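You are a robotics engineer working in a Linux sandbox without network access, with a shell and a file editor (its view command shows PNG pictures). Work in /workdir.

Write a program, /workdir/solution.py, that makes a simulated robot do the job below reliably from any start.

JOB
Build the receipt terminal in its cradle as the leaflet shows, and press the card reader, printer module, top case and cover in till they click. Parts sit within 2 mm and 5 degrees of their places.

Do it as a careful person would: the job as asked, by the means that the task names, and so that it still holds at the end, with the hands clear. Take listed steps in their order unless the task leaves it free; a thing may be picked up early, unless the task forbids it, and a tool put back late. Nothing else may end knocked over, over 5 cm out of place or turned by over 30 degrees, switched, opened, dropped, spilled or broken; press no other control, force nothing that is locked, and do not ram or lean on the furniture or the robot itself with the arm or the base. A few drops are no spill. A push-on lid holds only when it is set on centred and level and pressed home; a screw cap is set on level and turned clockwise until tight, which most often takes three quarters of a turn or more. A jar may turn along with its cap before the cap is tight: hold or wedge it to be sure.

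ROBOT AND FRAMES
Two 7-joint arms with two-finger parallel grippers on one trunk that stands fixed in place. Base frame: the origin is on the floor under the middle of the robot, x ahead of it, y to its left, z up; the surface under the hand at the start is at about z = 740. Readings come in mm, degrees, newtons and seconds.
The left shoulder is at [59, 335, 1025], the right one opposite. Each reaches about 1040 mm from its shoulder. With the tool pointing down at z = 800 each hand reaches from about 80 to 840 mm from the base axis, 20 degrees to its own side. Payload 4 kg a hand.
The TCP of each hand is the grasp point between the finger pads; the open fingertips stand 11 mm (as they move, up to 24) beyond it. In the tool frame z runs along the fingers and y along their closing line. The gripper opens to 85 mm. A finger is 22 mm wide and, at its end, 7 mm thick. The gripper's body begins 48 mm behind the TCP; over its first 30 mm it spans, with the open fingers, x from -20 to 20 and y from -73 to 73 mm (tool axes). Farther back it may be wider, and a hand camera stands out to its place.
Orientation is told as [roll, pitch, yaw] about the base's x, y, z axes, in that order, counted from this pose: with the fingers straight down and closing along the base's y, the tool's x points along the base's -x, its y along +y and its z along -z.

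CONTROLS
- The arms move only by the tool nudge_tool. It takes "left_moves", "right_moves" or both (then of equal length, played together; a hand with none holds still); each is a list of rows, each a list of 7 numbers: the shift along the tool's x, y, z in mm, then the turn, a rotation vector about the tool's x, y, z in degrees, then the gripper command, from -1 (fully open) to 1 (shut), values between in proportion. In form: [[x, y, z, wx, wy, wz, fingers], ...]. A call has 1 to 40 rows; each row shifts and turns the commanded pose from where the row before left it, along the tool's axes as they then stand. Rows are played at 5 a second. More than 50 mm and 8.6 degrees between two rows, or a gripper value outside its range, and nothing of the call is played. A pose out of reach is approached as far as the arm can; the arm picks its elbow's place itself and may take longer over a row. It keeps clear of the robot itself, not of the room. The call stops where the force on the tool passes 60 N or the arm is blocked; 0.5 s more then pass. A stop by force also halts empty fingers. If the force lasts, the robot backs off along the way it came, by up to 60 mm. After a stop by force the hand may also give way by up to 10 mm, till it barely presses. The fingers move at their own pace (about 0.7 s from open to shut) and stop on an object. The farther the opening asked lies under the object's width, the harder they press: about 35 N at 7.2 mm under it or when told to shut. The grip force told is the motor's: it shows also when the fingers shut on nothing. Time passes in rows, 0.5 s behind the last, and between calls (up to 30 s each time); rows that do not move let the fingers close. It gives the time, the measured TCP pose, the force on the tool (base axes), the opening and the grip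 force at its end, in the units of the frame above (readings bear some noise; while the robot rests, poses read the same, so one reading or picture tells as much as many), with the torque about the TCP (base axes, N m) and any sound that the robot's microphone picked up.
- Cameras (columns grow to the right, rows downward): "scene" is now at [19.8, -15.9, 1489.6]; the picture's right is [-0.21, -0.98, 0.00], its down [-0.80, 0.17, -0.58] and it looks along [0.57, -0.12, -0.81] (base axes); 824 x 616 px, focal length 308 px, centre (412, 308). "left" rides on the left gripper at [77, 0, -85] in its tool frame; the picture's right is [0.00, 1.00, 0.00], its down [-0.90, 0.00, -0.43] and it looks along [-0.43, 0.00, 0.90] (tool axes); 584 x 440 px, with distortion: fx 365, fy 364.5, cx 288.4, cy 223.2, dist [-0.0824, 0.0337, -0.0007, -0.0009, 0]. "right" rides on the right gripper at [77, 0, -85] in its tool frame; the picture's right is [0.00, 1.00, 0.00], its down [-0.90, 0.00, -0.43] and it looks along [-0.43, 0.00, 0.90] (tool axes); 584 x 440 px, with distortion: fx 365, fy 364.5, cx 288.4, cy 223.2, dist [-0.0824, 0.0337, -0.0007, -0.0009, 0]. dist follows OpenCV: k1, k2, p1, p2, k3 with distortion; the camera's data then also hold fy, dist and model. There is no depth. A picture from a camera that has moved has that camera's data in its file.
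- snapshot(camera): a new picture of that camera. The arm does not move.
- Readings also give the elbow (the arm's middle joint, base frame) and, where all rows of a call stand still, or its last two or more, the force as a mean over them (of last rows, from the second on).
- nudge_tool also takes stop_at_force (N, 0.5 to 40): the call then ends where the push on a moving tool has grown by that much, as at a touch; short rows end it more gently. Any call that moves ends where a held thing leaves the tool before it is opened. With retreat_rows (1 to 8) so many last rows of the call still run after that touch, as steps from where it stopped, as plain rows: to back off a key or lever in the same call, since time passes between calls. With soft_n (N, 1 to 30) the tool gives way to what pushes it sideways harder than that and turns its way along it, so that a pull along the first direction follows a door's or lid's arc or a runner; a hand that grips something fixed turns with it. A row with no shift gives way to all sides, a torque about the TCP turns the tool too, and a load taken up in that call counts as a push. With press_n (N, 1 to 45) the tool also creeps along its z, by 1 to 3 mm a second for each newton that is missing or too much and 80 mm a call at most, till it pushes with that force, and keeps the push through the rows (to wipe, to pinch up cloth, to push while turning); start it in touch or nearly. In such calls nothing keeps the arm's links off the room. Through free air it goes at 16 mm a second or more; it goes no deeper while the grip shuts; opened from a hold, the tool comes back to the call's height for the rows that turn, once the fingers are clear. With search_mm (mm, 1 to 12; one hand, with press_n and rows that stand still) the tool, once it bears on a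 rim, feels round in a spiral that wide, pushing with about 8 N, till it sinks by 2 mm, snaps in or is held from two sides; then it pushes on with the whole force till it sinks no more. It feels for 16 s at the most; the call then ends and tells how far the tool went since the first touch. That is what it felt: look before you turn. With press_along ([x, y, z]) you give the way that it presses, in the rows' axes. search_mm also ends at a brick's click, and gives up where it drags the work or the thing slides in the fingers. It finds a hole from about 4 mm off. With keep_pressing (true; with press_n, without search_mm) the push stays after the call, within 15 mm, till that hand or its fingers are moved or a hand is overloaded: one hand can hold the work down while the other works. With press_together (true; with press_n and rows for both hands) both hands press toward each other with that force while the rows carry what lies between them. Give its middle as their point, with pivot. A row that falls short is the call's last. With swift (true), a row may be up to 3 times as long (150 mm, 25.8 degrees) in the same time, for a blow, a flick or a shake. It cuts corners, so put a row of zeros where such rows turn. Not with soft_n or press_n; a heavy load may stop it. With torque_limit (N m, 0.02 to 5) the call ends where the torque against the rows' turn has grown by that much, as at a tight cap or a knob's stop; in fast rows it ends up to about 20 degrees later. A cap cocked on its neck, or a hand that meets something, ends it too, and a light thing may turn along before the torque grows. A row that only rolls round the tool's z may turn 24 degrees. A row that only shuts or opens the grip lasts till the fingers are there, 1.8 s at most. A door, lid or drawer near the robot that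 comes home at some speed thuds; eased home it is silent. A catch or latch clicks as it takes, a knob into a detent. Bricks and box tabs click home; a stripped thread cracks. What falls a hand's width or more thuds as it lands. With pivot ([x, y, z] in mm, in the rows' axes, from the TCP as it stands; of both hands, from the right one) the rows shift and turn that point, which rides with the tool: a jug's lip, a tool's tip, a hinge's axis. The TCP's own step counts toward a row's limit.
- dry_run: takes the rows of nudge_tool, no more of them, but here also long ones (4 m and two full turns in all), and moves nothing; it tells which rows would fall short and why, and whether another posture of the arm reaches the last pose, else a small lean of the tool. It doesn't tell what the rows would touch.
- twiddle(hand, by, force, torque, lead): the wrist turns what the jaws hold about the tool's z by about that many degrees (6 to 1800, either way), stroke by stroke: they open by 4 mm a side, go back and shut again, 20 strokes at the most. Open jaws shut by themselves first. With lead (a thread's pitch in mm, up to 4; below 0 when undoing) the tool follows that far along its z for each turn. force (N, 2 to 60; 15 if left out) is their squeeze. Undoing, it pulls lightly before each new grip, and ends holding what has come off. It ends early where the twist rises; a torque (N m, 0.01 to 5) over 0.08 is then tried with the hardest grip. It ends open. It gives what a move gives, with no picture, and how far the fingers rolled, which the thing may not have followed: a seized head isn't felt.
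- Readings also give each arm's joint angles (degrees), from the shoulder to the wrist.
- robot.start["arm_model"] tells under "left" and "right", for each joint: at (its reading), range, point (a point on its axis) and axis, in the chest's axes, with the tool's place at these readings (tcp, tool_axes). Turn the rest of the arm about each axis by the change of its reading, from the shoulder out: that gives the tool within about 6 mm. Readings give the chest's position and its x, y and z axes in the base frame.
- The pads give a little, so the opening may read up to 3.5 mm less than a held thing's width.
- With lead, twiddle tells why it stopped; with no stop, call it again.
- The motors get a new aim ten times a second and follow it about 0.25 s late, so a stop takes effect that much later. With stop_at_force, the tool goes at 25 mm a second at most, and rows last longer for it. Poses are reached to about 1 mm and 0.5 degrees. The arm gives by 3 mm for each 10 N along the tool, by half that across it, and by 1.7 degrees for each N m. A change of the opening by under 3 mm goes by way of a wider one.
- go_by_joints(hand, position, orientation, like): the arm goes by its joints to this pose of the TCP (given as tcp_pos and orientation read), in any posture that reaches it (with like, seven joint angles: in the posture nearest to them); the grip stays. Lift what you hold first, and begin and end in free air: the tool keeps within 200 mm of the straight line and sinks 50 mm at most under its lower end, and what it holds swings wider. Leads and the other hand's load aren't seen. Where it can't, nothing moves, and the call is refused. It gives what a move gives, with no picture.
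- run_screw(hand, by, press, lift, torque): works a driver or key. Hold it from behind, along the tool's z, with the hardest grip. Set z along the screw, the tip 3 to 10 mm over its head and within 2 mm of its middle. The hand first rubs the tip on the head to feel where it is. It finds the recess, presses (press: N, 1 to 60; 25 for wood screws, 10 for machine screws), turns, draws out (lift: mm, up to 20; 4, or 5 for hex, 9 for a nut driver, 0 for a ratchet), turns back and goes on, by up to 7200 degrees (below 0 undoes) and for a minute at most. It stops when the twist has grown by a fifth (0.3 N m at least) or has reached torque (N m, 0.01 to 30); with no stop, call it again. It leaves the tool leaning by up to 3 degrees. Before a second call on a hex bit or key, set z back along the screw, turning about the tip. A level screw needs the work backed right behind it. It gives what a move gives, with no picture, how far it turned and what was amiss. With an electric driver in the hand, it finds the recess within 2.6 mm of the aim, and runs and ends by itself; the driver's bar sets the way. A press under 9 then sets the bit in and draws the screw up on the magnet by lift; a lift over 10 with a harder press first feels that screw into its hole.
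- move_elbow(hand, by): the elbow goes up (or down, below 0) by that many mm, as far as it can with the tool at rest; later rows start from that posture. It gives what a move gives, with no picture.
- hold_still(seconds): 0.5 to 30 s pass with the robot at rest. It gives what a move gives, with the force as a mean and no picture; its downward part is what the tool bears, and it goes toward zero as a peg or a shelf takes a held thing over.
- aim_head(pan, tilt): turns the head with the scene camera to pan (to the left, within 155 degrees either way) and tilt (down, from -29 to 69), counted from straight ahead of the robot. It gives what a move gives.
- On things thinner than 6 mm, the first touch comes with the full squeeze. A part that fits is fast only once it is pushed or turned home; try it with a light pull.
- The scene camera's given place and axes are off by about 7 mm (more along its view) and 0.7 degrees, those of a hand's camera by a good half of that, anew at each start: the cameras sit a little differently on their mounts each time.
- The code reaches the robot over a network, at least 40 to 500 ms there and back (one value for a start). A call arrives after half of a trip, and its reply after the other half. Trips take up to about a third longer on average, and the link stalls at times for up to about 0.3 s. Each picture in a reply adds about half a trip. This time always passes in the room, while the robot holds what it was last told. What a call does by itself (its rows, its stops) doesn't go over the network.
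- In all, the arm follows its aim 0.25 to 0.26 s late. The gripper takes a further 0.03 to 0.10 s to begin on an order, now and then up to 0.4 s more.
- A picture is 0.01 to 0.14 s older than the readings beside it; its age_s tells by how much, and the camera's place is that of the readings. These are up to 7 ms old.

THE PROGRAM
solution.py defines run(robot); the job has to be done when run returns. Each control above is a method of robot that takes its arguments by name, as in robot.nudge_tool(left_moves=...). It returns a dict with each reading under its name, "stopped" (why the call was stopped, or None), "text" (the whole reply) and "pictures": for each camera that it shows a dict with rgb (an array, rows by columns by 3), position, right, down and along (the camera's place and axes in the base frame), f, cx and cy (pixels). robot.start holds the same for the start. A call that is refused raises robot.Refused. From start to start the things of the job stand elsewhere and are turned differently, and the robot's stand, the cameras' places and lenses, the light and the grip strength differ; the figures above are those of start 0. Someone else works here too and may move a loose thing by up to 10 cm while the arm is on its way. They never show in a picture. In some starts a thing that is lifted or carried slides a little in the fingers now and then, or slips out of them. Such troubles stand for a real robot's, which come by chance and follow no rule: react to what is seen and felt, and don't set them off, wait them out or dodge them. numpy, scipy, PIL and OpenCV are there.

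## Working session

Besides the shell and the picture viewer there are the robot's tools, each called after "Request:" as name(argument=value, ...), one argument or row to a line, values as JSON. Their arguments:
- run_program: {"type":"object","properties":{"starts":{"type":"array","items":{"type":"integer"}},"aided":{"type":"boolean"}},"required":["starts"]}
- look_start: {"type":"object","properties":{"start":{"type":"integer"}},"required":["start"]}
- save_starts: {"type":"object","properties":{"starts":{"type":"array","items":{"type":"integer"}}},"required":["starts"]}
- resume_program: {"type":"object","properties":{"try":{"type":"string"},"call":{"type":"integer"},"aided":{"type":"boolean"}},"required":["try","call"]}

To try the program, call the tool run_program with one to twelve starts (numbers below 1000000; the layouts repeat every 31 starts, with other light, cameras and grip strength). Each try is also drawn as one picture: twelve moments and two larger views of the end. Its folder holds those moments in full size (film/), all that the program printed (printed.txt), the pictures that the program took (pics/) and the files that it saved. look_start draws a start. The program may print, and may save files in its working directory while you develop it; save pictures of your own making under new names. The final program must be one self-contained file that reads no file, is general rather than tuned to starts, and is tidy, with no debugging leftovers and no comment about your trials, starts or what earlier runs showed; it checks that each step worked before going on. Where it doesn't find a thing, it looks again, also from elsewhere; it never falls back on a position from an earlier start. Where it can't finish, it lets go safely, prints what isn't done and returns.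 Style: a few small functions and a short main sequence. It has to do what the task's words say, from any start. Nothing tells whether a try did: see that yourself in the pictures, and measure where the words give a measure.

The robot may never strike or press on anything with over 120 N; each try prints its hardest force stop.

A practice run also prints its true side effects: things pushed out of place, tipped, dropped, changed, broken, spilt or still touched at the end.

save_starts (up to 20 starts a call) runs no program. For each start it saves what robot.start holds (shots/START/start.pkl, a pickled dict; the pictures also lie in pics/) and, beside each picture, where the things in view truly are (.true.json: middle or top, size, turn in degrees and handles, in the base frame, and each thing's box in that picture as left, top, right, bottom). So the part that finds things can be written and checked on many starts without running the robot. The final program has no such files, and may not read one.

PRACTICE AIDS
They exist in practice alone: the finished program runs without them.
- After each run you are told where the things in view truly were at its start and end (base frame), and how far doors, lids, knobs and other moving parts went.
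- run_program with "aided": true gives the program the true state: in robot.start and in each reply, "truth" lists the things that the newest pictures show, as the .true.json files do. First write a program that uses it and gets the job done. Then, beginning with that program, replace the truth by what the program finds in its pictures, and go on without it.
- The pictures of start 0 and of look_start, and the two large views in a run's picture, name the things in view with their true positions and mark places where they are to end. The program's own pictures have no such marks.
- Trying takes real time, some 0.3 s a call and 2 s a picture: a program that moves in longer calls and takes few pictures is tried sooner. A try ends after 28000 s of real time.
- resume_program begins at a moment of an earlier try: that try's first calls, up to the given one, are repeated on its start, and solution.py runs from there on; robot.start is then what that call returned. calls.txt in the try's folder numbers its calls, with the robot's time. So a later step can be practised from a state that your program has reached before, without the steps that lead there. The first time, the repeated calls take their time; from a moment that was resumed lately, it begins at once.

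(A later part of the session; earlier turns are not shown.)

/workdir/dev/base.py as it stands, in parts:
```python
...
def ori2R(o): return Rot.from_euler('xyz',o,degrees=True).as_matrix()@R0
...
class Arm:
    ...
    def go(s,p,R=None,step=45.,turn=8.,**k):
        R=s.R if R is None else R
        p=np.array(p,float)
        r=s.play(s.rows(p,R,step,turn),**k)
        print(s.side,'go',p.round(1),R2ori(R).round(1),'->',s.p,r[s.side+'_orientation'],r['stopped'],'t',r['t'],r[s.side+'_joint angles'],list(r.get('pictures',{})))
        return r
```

Request:
run_program(
  starts=[0],
)

```text
start 0: the program ran to its end; ended at 18 s after 15 calls; force stops 0; side effects: none; picture: runs/003_start0/film.png
truly, at the start (base frame, mm): green battery middle [438.0, 71.0, 749.0], turned 37.0 degrees; main board middle [570.0, 7.0, 757.0], turned -119.0 degrees; keypad middle [566.0, -259.0, 746.0], turned 152.0 degrees; display middle [375.0, -122.0, 745.0], turned 62.0 degrees; small paper roll middle [643.0, 256.0, 755.0], turned -47.0 degrees; card reader middle [497.0, 155.0, 745.0], turned 96.0 degrees; terminal printer module middle [714.0, 22.0, 756.0], turned -99.0 degrees; top case middle [539.0, -406.0, 756.0], turned -30.0 degrees; printer cover middle [701.0, -300.0, 757.0], turned -114.0 degrees; board rest middle [570.0, 7.0, 747.0], turned -31.0 degrees; roll rest middle [700.0, 130.0, 744.0], turned 0.0 degrees; bottom case middle [595.0, -140.0, 765.0], turned -90.0 degrees; yellow display cloth middle [815.0, 315.0, 754.0]
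truly, at the end (base frame, mm): green battery middle [438.0, 71.0, 749.0], turned 37.0 degrees; main board middle [570.0, 7.0, 757.0], turned -119.0 degrees; keypad middle [566.0, -259.0, 746.0], turned 152.0 degrees; display middle [375.0, -122.0, 745.0], turned 62.0 degrees; small paper roll middle [643.0, 256.0, 755.0], turned -47.0 degrees; card reader middle [497.0, 155.0, 745.0], turned 96.0 degrees; terminal printer module middle [714.0, 22.0, 756.0], turned -99.0 degrees; top case middle [539.0, -406.0, 756.0], turned -30.0 degrees; printer cover middle [701.0, -300.0, 757.0], turned -114.0 degrees; bottom case middle [595.0, -140.0, 765.0], turned -90.0 degrees; terminal leaflet middle [890.0, -106.0, 873.0], turned -91.0 degrees; pink display cloth middle [845.0, -460.0, 759.0]; board rest middle [570.0, 7.0, 747.0], turned -31.0 degrees; module nest middle [555.0, -675.0, 750.0], turned -86.0 degrees
.3, 16.1, 77.3, 149.6]
left_elbow: [243.4, 360.6, 1402.9]
right_tcp_pos: [421.3, -299.5, 1079.9]
right_orientation: [0.2, -0.1, 0.1]
right_force: [-0.2, -0.2, 0.2]
right_wrist_torque: [0.01, -0.02, -0.01]
right_grip_width: 85.0
right_gripper_force: 0.1
right_joint angles: [-35.2, 11.6, -48.4, 91.4, 8.6, 80.8, 166.1]
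right_elbow: [120.0, -382.4, 1437.6]
right joints allow a turn about the tool's z of: [350.0, -10.0]
chest position: [-0.0, -0.0, 1024.9]
chest axes: [[1.0, 0.0, 0.0], [0.0, 1.0, 0.0], [0.0, 0.0, 1.0]]
head pan, tilt: [-11.9, 54.4]
left go [ 600.  100. 1000.] [  0. -45.   0.] -> [600.1  98.7 998.7] [0.2, -44.8, -0.1] None t 3.6 [33.4, 21.5, -3.0, 107.7, 66.7, 28.1, 89.5] []
t: 3.6
left_tcp_pos: [600.1, 98.7, 998.7]
left_orientation: [0.2, -44.8, -0.1]
left_force: [0.0, 0.0, -0.2]
left_wrist_torque: [0.01, 0.0, 0.0]
left_grip_width: 84.9
left_gripper_force: 0.0
left_joint angles: [33.4, 21.5, -3.0, 107.7, 66.7, 28.1, 89.5]
left_elbow: [192.5, 248.4, 1417.8]
right_tcp_pos: [421.3, -299.7, 1079.8]
right_orientation: [0.1, -0.1, 0.0]
right_force: [0.8, -0.2, -0.1]
right_wrist_torque: [0.02, 0.0, 0.0]
right_grip_width: 85.0
right_gripper_force: 0.0
right_joint angles: [-35.0, 11.7, -48.4, 91.3, 8.8, 80.9, 165.9]
right_elbow: [122.5, -380.8, 1437.4]
left joints allow a turn about the tool's z of: [90.0, -360.0]
chest position: [-0.0, -0.0, 1024.9]
chest axes: [[1.0, 0.0, 0.0], [0.0, 1.0, 0.0], [0.0, 0.0, 1.0]]
head pan, tilt: [-11.9, 54.4]
left go [700. -42. 960.] [  0. -45.   0.] -> [698.9 -41.6 963.4] [0.0, -45.1, 0.1] None t 5.8 [37.2, 43.2, -7.9, 75.8, 59.1, 39.7, 98.2] []
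left go [700. -42. 860.] [  0. -45.   0.] -> [700.4 -43.3 858.3] [0.1, -45.1, 0.1] None t 8.2 [41.8, 51.5, 0.6, 80.3, 69.3, 29.8, 81.3] []
left go [ 700. -140.  960.] [  0. -45.   0.] -> [ 700.2 -139.4  960.5] [0.1, -44.9, -0.4] None t 9.9 [43.4, 53.0, -10.8, 56.3, 55.5, 50.9, 103.8] []
left go [ 700. -140.  860.] [  0. -45.   0.] -> [ 699.5 -140.4  860.8] [-0.7, -45.2, 0.6] None t 11.7 [45.8, 59.2, -5.1, 62.1, 61.1, 41.5, 90.6] []
right go [ 420. -450. 1080.] [ 0.2 -0.1  0.1] -> [ 418.  -450.8 1083.2] [0.0, -0.1, 0.0] None t 14.5 [-69.9, 23.1, -74.1, 88.1, 22.2, 85.6, 175.3] []
left go [ 700. -238.  960.] [  0. -45.   0.] -> [ 701.4 -236.1  958.6] [0.0, -44.7, 0.1] None t 16.1 [51.2, 69.6, -12.9, 20.0, 51.1, 67.3, 116.5] []
left go [ 700. -238.  860.] [  0. -45.   0.] -> [ 702.3 -239.   862. ] [0.4, -45.4, -0.3] None t 17.7 [51.4, 73.6, -9.2, 29.0, 53.6, 57.7, 106.2] []
taken
```

```bash
cd /workdir; ls -R runs/003_start0; head -c 1500 runs/003_start0/printed.txt; cat runs/003_start0/calls.txt | cut -c1-200
```

```text
runs/003_start0:
calls.txt
film
film.png
pics
printed.txt
solution.py

runs/003_start0/film:
00_0s.png
01_0s.png
02_6s.png
03_6s.png
04_6s.png
05_12s.png
06_12s.png
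07_18s.png
08_18s.png
09_18s.png
10_18s.png
11_18s.png

runs/003_start0/pics:
000_left.json
000_left.png
000_right.json
000_right.png
000_scene.json
000_scene.png
005_left.json
005_left.png
007_left.json
007_left.png
009_left.json
009_left.png
012_left.json
012_left.png
015_left.json
015_left.png
018_left.json
018_left.png
['Refused', 'start']
right go [ 420. -300. 1080.] [ 0.1 -0.1  0. ] -> [ 421.3 -299.5 1079.9] [0.2, -0.1, 0.1] None t 1.3 [-35.2, 11.6, -48.4, 91.4, 8.6, 80.8, 166.1] []
t: 1.3
left_tcp_pos: [505.6, 199.2, 1025.3]
left_orientation: [0.0, 0.0, 0.0]
left_force: [-0.1, 0.6, 0.5]
left_wrist_torque: [0.02, -0.02, 0.01]
left_grip_width: 84.9
left_gripper_force: 0.1
left_joint angles: [-7.2, 26.8, -37.0, 81.3, 16.1, 77.3, 149.6]
left_elbow: [243.4, 360.6, 1402.9]
right_tcp_pos: [421.3, -299.5, 1079.9]
right_orientation: [0.2, -0.1, 0.1]
right_force: [-0.2, -0.2, 0.2]
right_wrist_torque: [0.01, -0.02, -0.01]
right_grip_width: 85.0
right_gripper_force: 0.1
right_joint angles: [-35.2, 11.6, -48.4, 91.4, 8.6, 80.8, 166.1]
right_elbow: [120.0, -382.4, 1437.6]
right joints allow a turn about the tool's z of: [350.0, -10.0]
chest position: [-0.0, -0.0, 1024.9]
chest axes: [[1.0, 0.0, 0.0], [0.0, 1.0, 0.0], [0.0, 0.0, 1.0]]
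head pan, tilt: [-11.9, 54.4]
left go [ 600.  100. 1000.] [  0. -45.   0.] -> [600.1  98.7 998.7] [0.2, -44.8, -0.1] None t 3.6 [33.4, 21.5, -3.0, 107.7, 66.7, 28.1, 89.5] []
t: 3.6
left_tcp_pos: [600.1, 98.7, 998.7]
left_orientation: [0.2, -44.8, -0.1]
left_force: [0.0, 0.0, -0.2]
left_wrist_torque: [0.01, 0.0, 0.0]
left_grip_width: 84.9
left_gripper_force: 0.0
left_joint angles: [33.4, 21.5, -3.0, 107.7, 66.7, 28.1, 89.5]
left_elbow: [192.5, 248.4, 1417.8]
right_tcp_pos: [421.3, -299.7, 1079.8]
right_orientation: [0.1, -0.1, 0.0]
right_force: [0.8, -0.2, -0.1]
right_wri1 1.3 s nudge_tool
2 3.6 s nudge_tool
3 5.8 s nudge_tool
4 6.0 s snapshot
5 8.2 s nudge_tool
6 8.3 s snapshot
7 9.9 s nudge_tool
8 10.1 s snapshot
9 11.7 s nudge_tool
10 11.8 s snapshot
11 14.5 s nudge_tool
12 16.1 s nudge_tool
13 16.3 s snapshot
14 17.7 s nudge_tool
15 17.8 s snapshot
```

View /workdir/runs/003_start0/film.png

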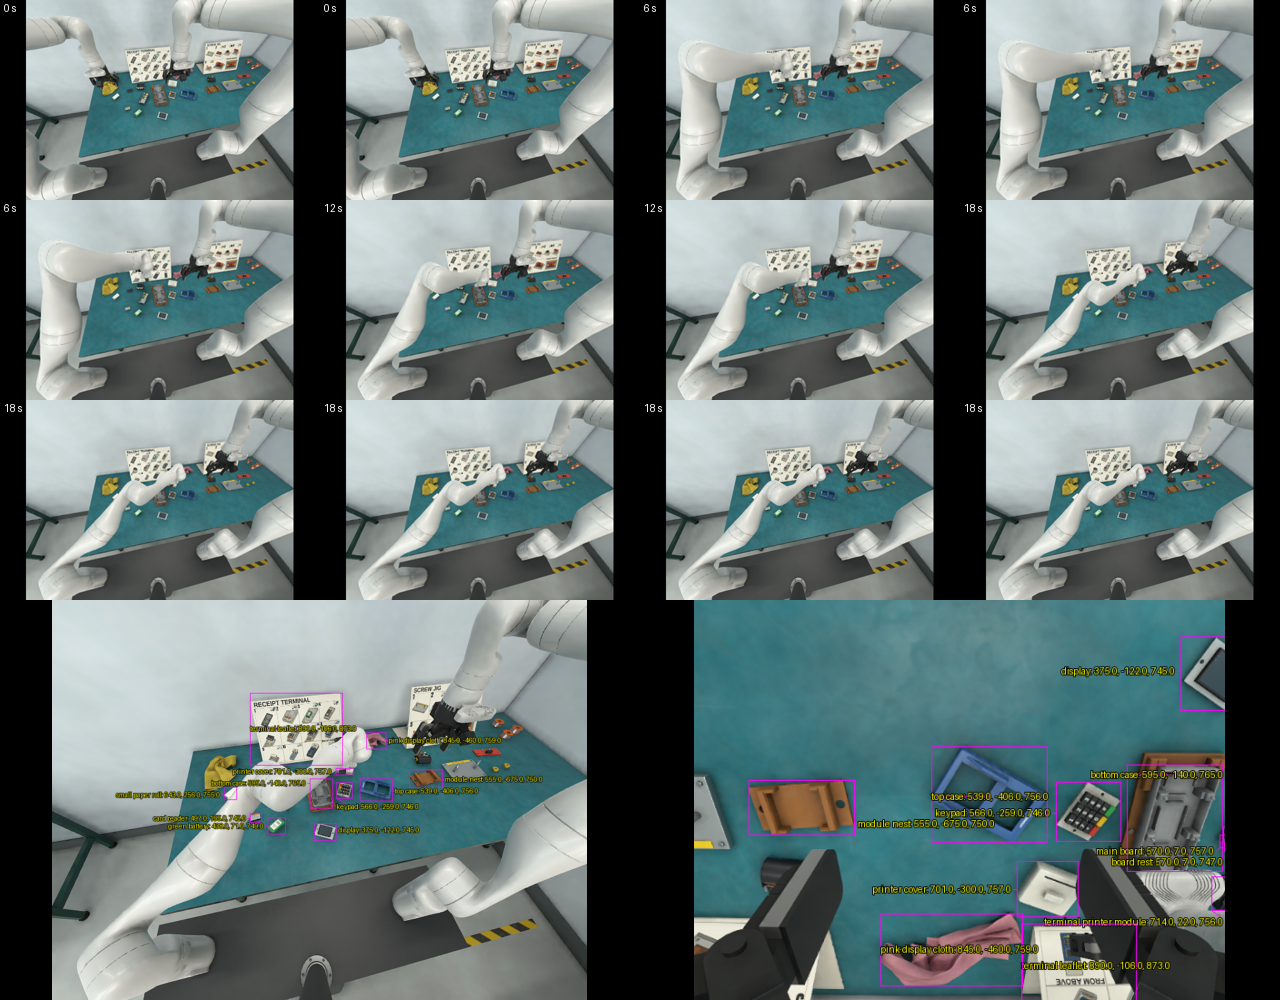

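```bash
cd /workdir; python3 -c "
from PIL import Image
import glob
fs=sorted(glob.glob('runs/003_start0/pics/0*_left.png'))[1:]
M=Image.new('RGB',(584*3,440*2))
for k,f in enumerate(fs): M.paste(Image.open(f).rotate(180),((k//2)*584,(k%2)*440))
M.save('v/a.png')"
```

```text
(no output)
```

View /workdir/v/a.png

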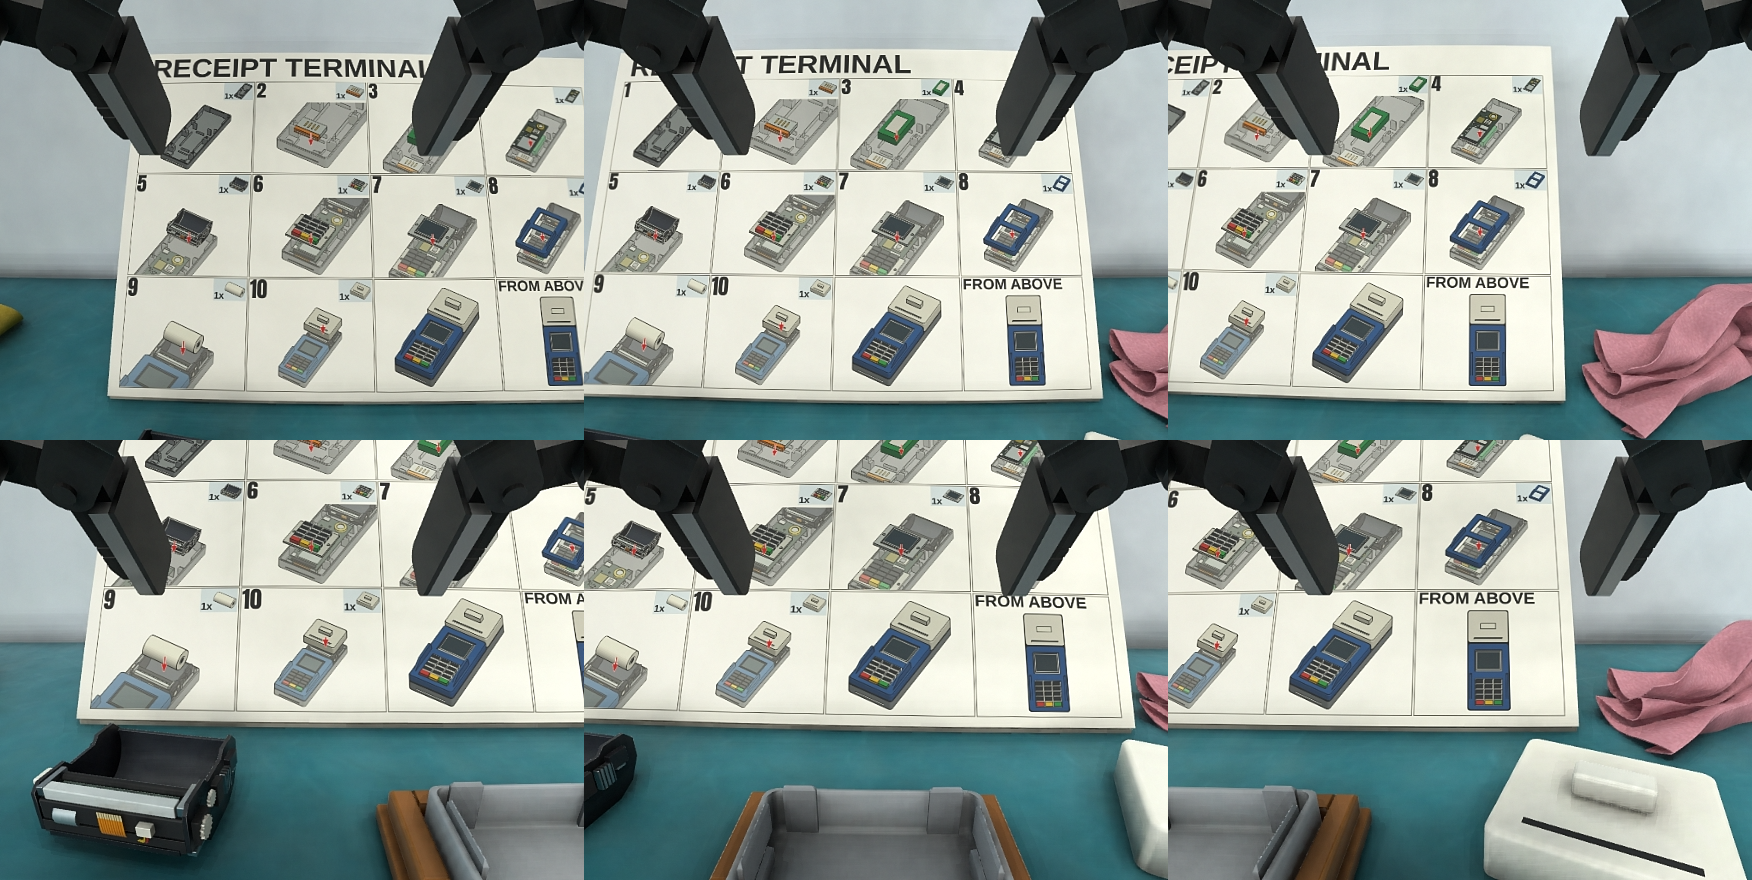

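```bash
cd /workdir; cat > dev/cam.py <<'E'
import numpy as np, cv2, json
def load(path):
    c=json.load(open(path.replace('.png','.json'))); c['rgb']=cv2.imread(path)[...,::-1].copy(); return c
def KD(c):
    return np.array([[c['f'],0,c['cx']],[0,c.get('fy',c['f']),c['cy']],[0,0,1.]]),np.array(c.get('dist',[0]*5),float)
def axes(c): return np.array([c['right'],c['down'],c['along']],float)
def ray(c,uv):
    K,D=KD(c); n=cv2.undistortPoints(np.array(uv,float).reshape(-1,1,2),K,D).reshape(-1,2)
    return np.c_[n,np.ones(len(n))]@axes(c)
def proj(c,P):
    P=np.asarray(P,float); q=(P-np.array(c['position']))@axes(c).T
    x=q[...,0]/q[...,2];y=q[...,1]/q[...,2]
    K,D=KD(c); r2=x*x+y*y; k=1+D[0]*r2+D[1]*r2*r2+D[4]*r2**3
    xd=x*k+2*D[2]*x*y+D[3]*(r2+2*x*x); yd=y*k+D[2]*(r2+2*y*y)+2*D[3]*x*y
    return np.stack([xd*K[0,0]+K[0,2],yd*K[1,1]+K[1,2]],-1)
def tri(cs,uvs):
    A=np.zeros((3,3));b=np.zeros(3)
    for c,uv in zip(cs,uvs):
        d=ray(c,uv)[0];d/=np.linalg.norm(d);M=np.eye(3)-np.outer(d,d);A+=M;b+=M@np.array(c['position'])
    return np.linalg.solve(A,b)
def plane(c,o,u,v,w,h,res):
    X,Y=np.meshgrid((np.arange(int(w/res))+.5)*res-w/2,(np.arange(int(h/res))+.5)*res-h/2)
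    P=np.array(o)+X[...,None]*np.array(u)+Y[...,None]*np.array(v)
    m=proj(c,P).astype(np.float32)
    return cv2.remap(c['rgb'],m[...,0],m[...,1],cv2.INTER_CUBIC)
E
python3 -c "
import sys; sys.path.insert(0,'dev')
from cam import *
a=load('runs/003_start0/pics/005_left.png');b=load('runs/003_start0/pics/009_left.png');c=load('runs/003_start0/pics/015_left.png')
f=lambda x,y:(583-x,439-y)
print(tri([b,c],[f(1102-584,397),f(1565-1168,399)]))
print(tri([a,b],[f(256,83),f(723-584,79)]))
print(tri([b,c],[f(1060-584,76),f(1543-1168,76)]))
print(tri([a,b],[f(246,278),f(709-584,277)]))
"
```

```text
[ 796.44182134 -314.46041962  742.78010898]
[909.27432454  -8.93758303 975.84656358]
[ 939.83168225 -309.8048316   978.39961635]
[845.13810295  -2.07900254 824.22706356]
```

```bash
cd /workdir; cat >> dev/base.py <<'E'
CAM=np.array([77.,0,-85]); ALONG=np.array([-0.43,0,0.903])
def campose(target,dist,ori,up=0):
    R=ori2R(ori); c=np.array(target,float)-dist*(R@ALONG)+up*(R@np.array([-0.903,0,-0.43]))
    return c-R@CAM,R
E
cat dev/base.py > solution.py; cat >> solution.py <<'E'
def run(robot):
    L=Arm(robot,'left');R=Arm(robot,'right')
    L.go([450,350,1080])
    R.go([600,-150,1000],ori2R([0,-40,0]))
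    for z in (938,862,785):
        for y in (147,49,-49,-147):
            p,Q=campose([797+(z-743)*.466,-106+y,z],150,[0,-40,0],12)
            R.go(p,Q); robot.snapshot(camera='right')
    R.go([600,-200,950],ori2R([0,0,0]))
    for yaw in (0,-90,-180,-270):
        for pitch,d in ((25,200),(-20,190)):
            for dx in (-50,50):
                p,Q=campose([595+dx,-140,760],d,[0,pitch,yaw],10)
                if yaw==-180 and pitch<0: p,Q=campose([595+dx-30,-140,760],d,[0,-5,yaw],10)
                R.go(p,Q); robot.snapshot(camera='right')
        R.go([595,-140,900],ori2R([0,0,yaw]))
E
```

```text
(no output)
```

Request:
run_program(
  starts=[0],
)

```text
start 0: the program ran to its end; ended at 80 s after 63 calls; force stops 0; side effects: none; picture: runs/004_start0/film.png
truly, at the start (base frame, mm): green battery middle [438.0, 71.0, 749.0], turned 37.0 degrees; main board middle [570.0, 7.0, 757.0], turned -119.0 degrees; keypad middle [566.0, -259.0, 746.0], turned 152.0 degrees; display middle [375.0, -122.0, 745.0], turned 62.0 degrees; small paper roll middle [643.0, 256.0, 755.0], turned -47.0 degrees; card reader middle [497.0, 155.0, 745.0], turned 96.0 degrees; terminal printer module middle [714.0, 22.0, 756.0], turned -99.0 degrees; top case middle [539.0, -406.0, 756.0], turned -30.0 degrees; printer cover middle [701.0, -300.0, 757.0], turned -114.0 degrees; board rest middle [570.0, 7.0, 747.0], turned -31.0 degrees; roll rest middle [700.0, 130.0, 744.0], turned 0.0 degrees; bottom case middle [595.0, -140.0, 765.0], turned -90.0 degrees; yellow display cloth middle [815.0, 315.0, 754.0]
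truly, at the end (base frame, mm): green battery middle [438.0, 71.0, 749.0], turned 37.0 degrees; main board middle [570.0, 7.0, 757.0], turned -119.0 degrees; keypad middle [566.0, -259.0, 746.0], turned 152.0 degrees; display middle [375.0, -122.0, 745.0], turned 62.0 degrees; small paper roll middle [643.0, 256.0, 755.0], turned -47.0 degrees; card reader middle [497.0, 155.0, 745.0], turned 96.0 degrees; terminal printer module middle [714.0, 22.0, 756.0], turned -99.0 degrees; top case middle [539.0, -406.0, 756.0], turned -30.0 degrees; printer cover middle [701.0, -300.0, 757.0], turned -114.0 degrees; bottom case middle [595.0, -140.0, 765.0], turned -90.0 degrees; board rest middle [570.0, 7.0, 747.0], turned -31.0 degrees; terminal leaflet middle [890.0, -106.0, 873.0], turned -91.0 degrees; roll rest middle [700.0, 130.0, 744.0], turned 0.0 degrees; pink display cloth middle [845.0, -460.0, 759.0]
one t 42.6 [5.0, 42.5, -28.9, 93.9, 47.8, 37.6, 119.4] []
right go [ 595. -140.  900.] [0. 0. 0.] -> [ 594.6 -141.8  900.3] [-0.1, 0.0, -0.1] None t 44.9 [0.0, 48.0, -39.9, 71.3, 30.4, 71.0, 139.9] []
right go [ 545.  -182.2  850.5] [ -0.  25. -90.] -> [ 544.  -181.8  849.6] [0.0, 25.1, -89.8] None t 48.8 [-18.4, 43.8, -33.0, 95.6, -4.1, 43.0, 87.1] []
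right go [ 645.  -182.2  850.5] [ -0.  25. -90.] -> [ 646.9 -185.1  852.3] [0.0, 25.1, -89.8] None t 51.1 [-13.3, 53.5, -30.0, 71.4, -1.5, 56.9, 85.9] []
right go [ 545.  -113.   846.9] [  0. -20. -90.] -> [ 544.4 -110.1  844.8] [0.2, -20.2, -90.2] None t 53.5 [30.9, 49.1, -5.8, 72.9, 22.1, 71.5, 45.1] []
right go [ 645.  -113.   846.9] [  0. -20. -90.] -> [ 645.9 -113.3  847.8] [-0.1, -20.0, -90.0] None t 55.8 [26.9, 61.3, -5.3, 45.3, 22.0, 84.5, 55.8] []
right go [ 595. -140.  900.] [  0.   0. -90.] -> [ 594.9 -141.1  896.7] [-0.3, -0.2, -89.9] None t 58.1 [11.5, 43.4, -15.2, 71.7, 11.4, 66.6, 62.8] []
right go [ 502.8 -140.   850.5] [   0.   25. -180.] -> [ 501.6 -139.1  852.4] [-0.5, 25.4, 179.7] None t 61.2 [51.1, 29.0, 26.7, 120.9, -3.0, 10.2, -27.2] []
right go [ 602.8 -140.   850.5] [   0.   25. -180.] -> [ 602.  -137.8  850.5] [0.4, 24.8, -179.8] None t 63.5 [38.1, 36.5, 19.5, 103.0, -3.7, 19.4, -21.1] []
right go [ 518.6 -140.   850.9] [   0.   -5. -180.] -> [ 520.8 -142.6  850.3] [0.0, -4.8, -179.9] None t 66.1 [27.9, 40.1, 11.6, 87.3, -10.6, 58.3, -12.6] []
right go [ 618.6 -140.   850.9] [   0.   -5. -180.] -> [ 617.  -141.7  851.3] [-0.1, -5.3, 179.6] None t 67.7 [22.9, 51.3, 11.5, 63.2, -11.0, 71.5, -11.6] []
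right go [ 595. -140.  900.] [   0.    0. -180.] -> [ 594.  -138.6  898.9] [-0.2, 0.0, -180.0] None t 69.2 [26.0, 41.9, 12.3, 73.0, -9.1, 66.0, -13.0] []
right go [545.  -97.8 850.5] [-0. 25. 90.] -> [545.6 -95.9 850.6] [-0.3, 25.4, 90.2] None t 72.2 [57.4, 57.8, 45.3, 68.1, -14.4, 76.2, -110.0] []
right go [645.  -97.8 850.5] [-0. 25. 90.] -> [645.2 -98.7 850.1] [0.3, 25.0, 90.0] None t 73.8 [43.0, 68.3, 43.2, 38.5, -16.2, 90.7, -109.1] []
right go [ 545.  -167.   846.9] [ -0. -20.  90.] -> [ 545.  -167.8  847.3] [-0.4, -20.1, 90.4] None t 76.1 [21.0, 39.3, 22.8, 96.4, -44.0, 54.2, -63.9] []
right go [ 645.  -167.   846.9] [ -0. -20.  90.] -> [ 644.3 -168.9  845.4] [0.4, -20.0, 89.7] None t 77.7 [17.1, 50.6, 23.5, 72.4, -42.3, 66.1, -71.8] []
right go [ 595. -140.  900.] [ 0.  0. 90.] -> [ 595.9 -140.1  900.3] [-0.3, 0.1, 89.9] None t 80.0 [37.5, 44.7, 35.0, 73.4, -25.3, 69.4, -91.7] []
```

```bash
cd /workdir; python3 -c "
from PIL import Image
import glob
fs=sorted(glob.glob('runs/004_start0/pics/0*_right.png'))[1:]
print(len(fs))
M=Image.new('RGB',(600*3,540*2))
for k,f in enumerate(fs[:6]): M.paste(Image.open(f).rotate(180).crop((145,100,445,370)).resize((600,540),Image.LANCZOS),((k%3)*600,(k//3)*540))
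M.save('v/a.png')
for k,f in enumerate(fs[6:12]): M.paste(Image.open(f).rotate(180).crop((145,100,445,370)).resize((600,540),Image.LANCZOS),((k%3)*600,(k//3)*540))
M.save('v/b.png')
"
```

```text
28
```

View /workdir/v/a.png

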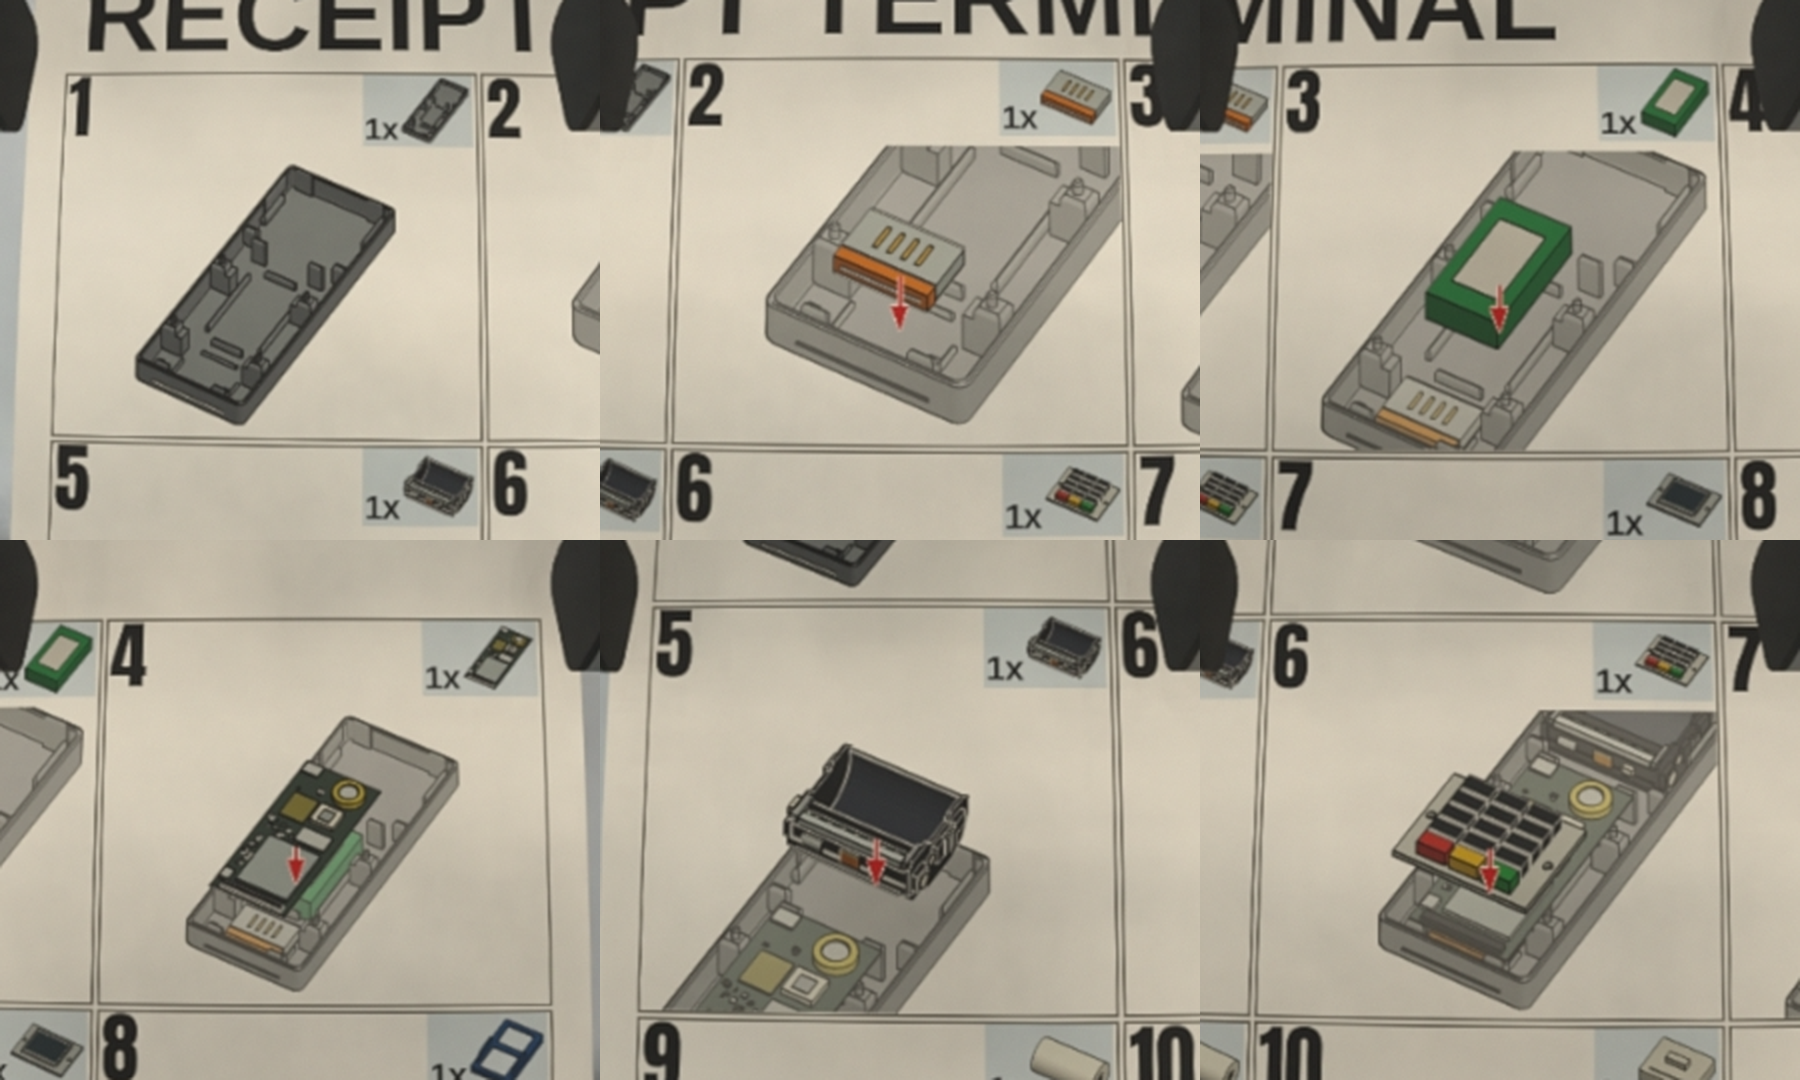

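View /workdir/v/b.png

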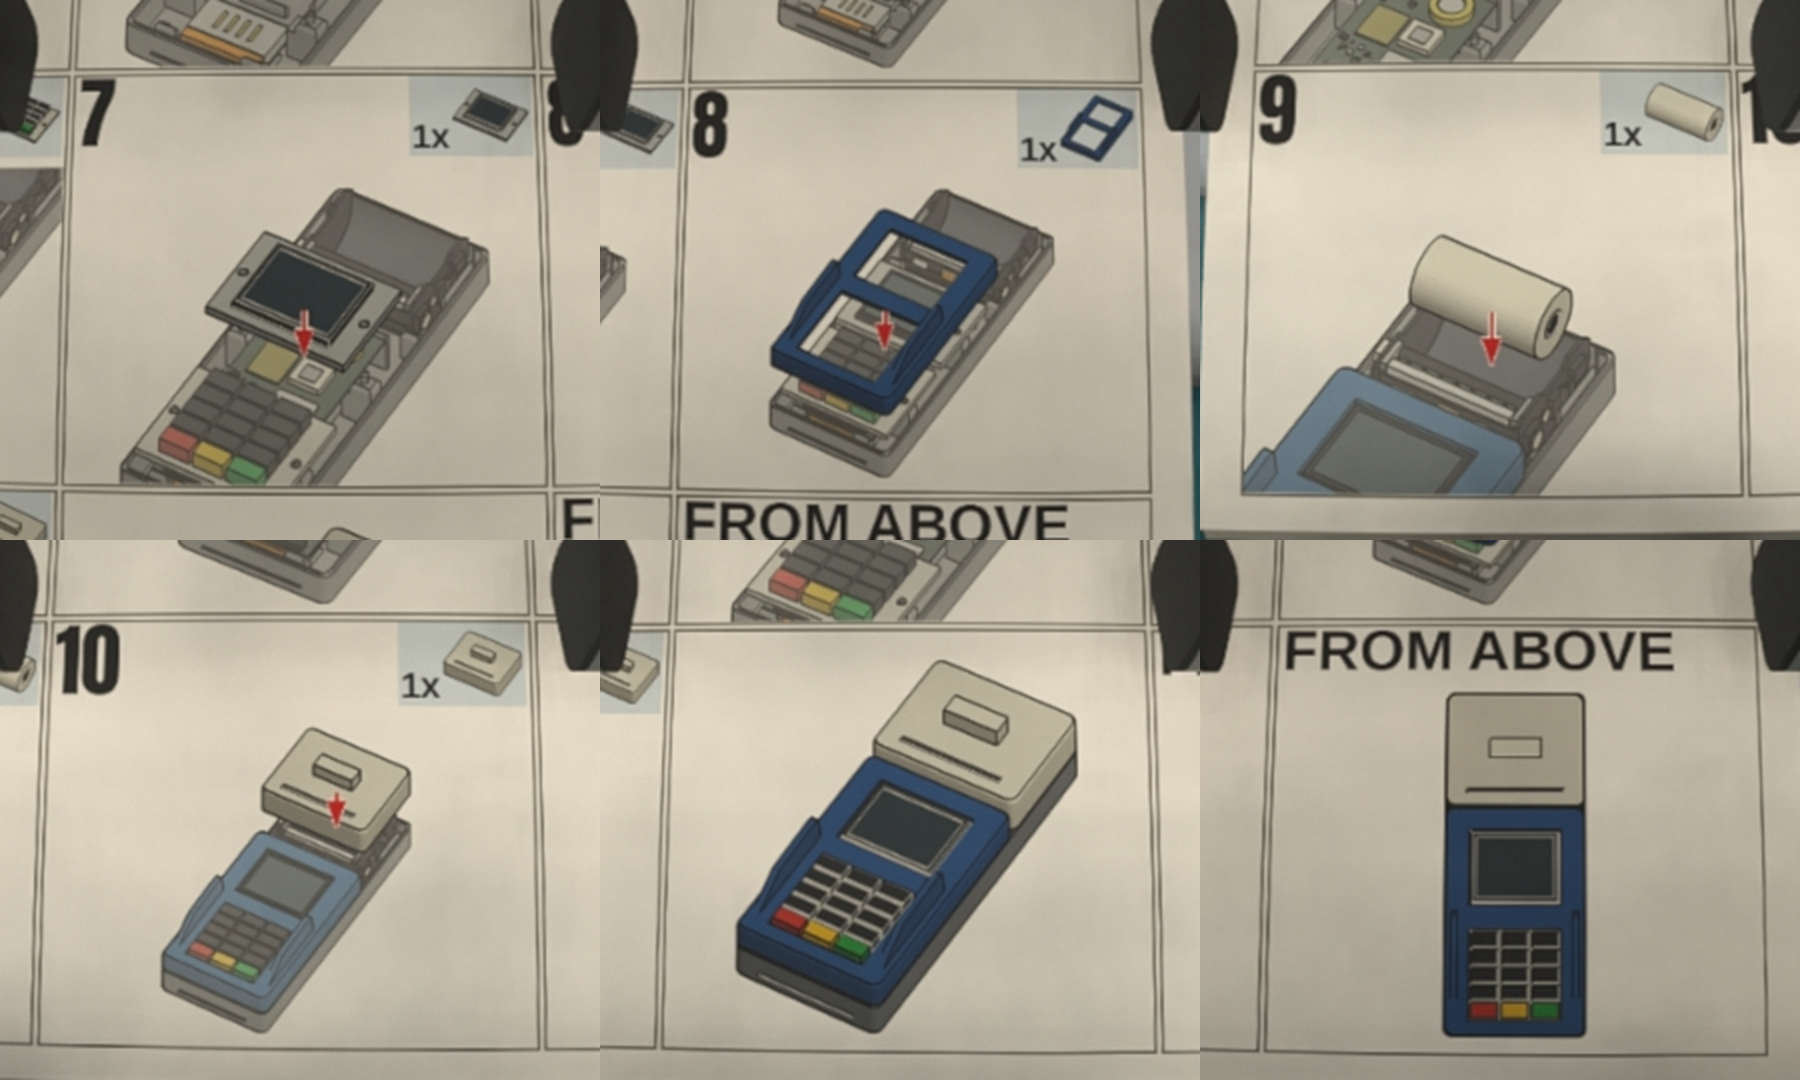

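```bash
cd /workdir; python3 -c "
from PIL import Image
import glob
fs=sorted(glob.glob('runs/004_start0/pics/0*_right.png'))[13:]
print(fs)
M=Image.new('RGB',(876*2,660*2))
for k,f in enumerate(fs[:4]): M.paste(Image.open(f).rotate(180).resize((876,660),Image.LANCZOS),((k%2)*876,(k//2)*660))
M.save('v/a.png')
for k,f in enumerate(fs[4:8]): M.paste(Image.open(f).rotate(180).resize((876,660),Image.LANCZOS),((k%2)*876,(k//2)*660))
M.save('v/b.png')
"
```

```text
['runs/004_start0/pics/034_right.png', 'runs/004_start0/pics/037_right.png', 'runs/004_start0/pics/039_right.png', 'runs/004_start0/pics/041_right.png', 'runs/004_start0/pics/045_right.png', 'runs/004_start0/pics/048_right.png', 'runs/004_start0/pics/050_right.png', 'runs/004_start0/pics/052_right.png', 'runs/004_start0/pics/056_right.png', 'runs/004_start0/pics/059_right.png', 'runs/004_start0/pics/061_right.png', 'runs/004_start0/pics/063_right.png', 'runs/004_start0/pics/067_right.png', 'runs/004_start0/pics/069_right.png', 'runs/004_start0/pics/072_right.png', 'runs/004_start0/pics/074_right.png']
```

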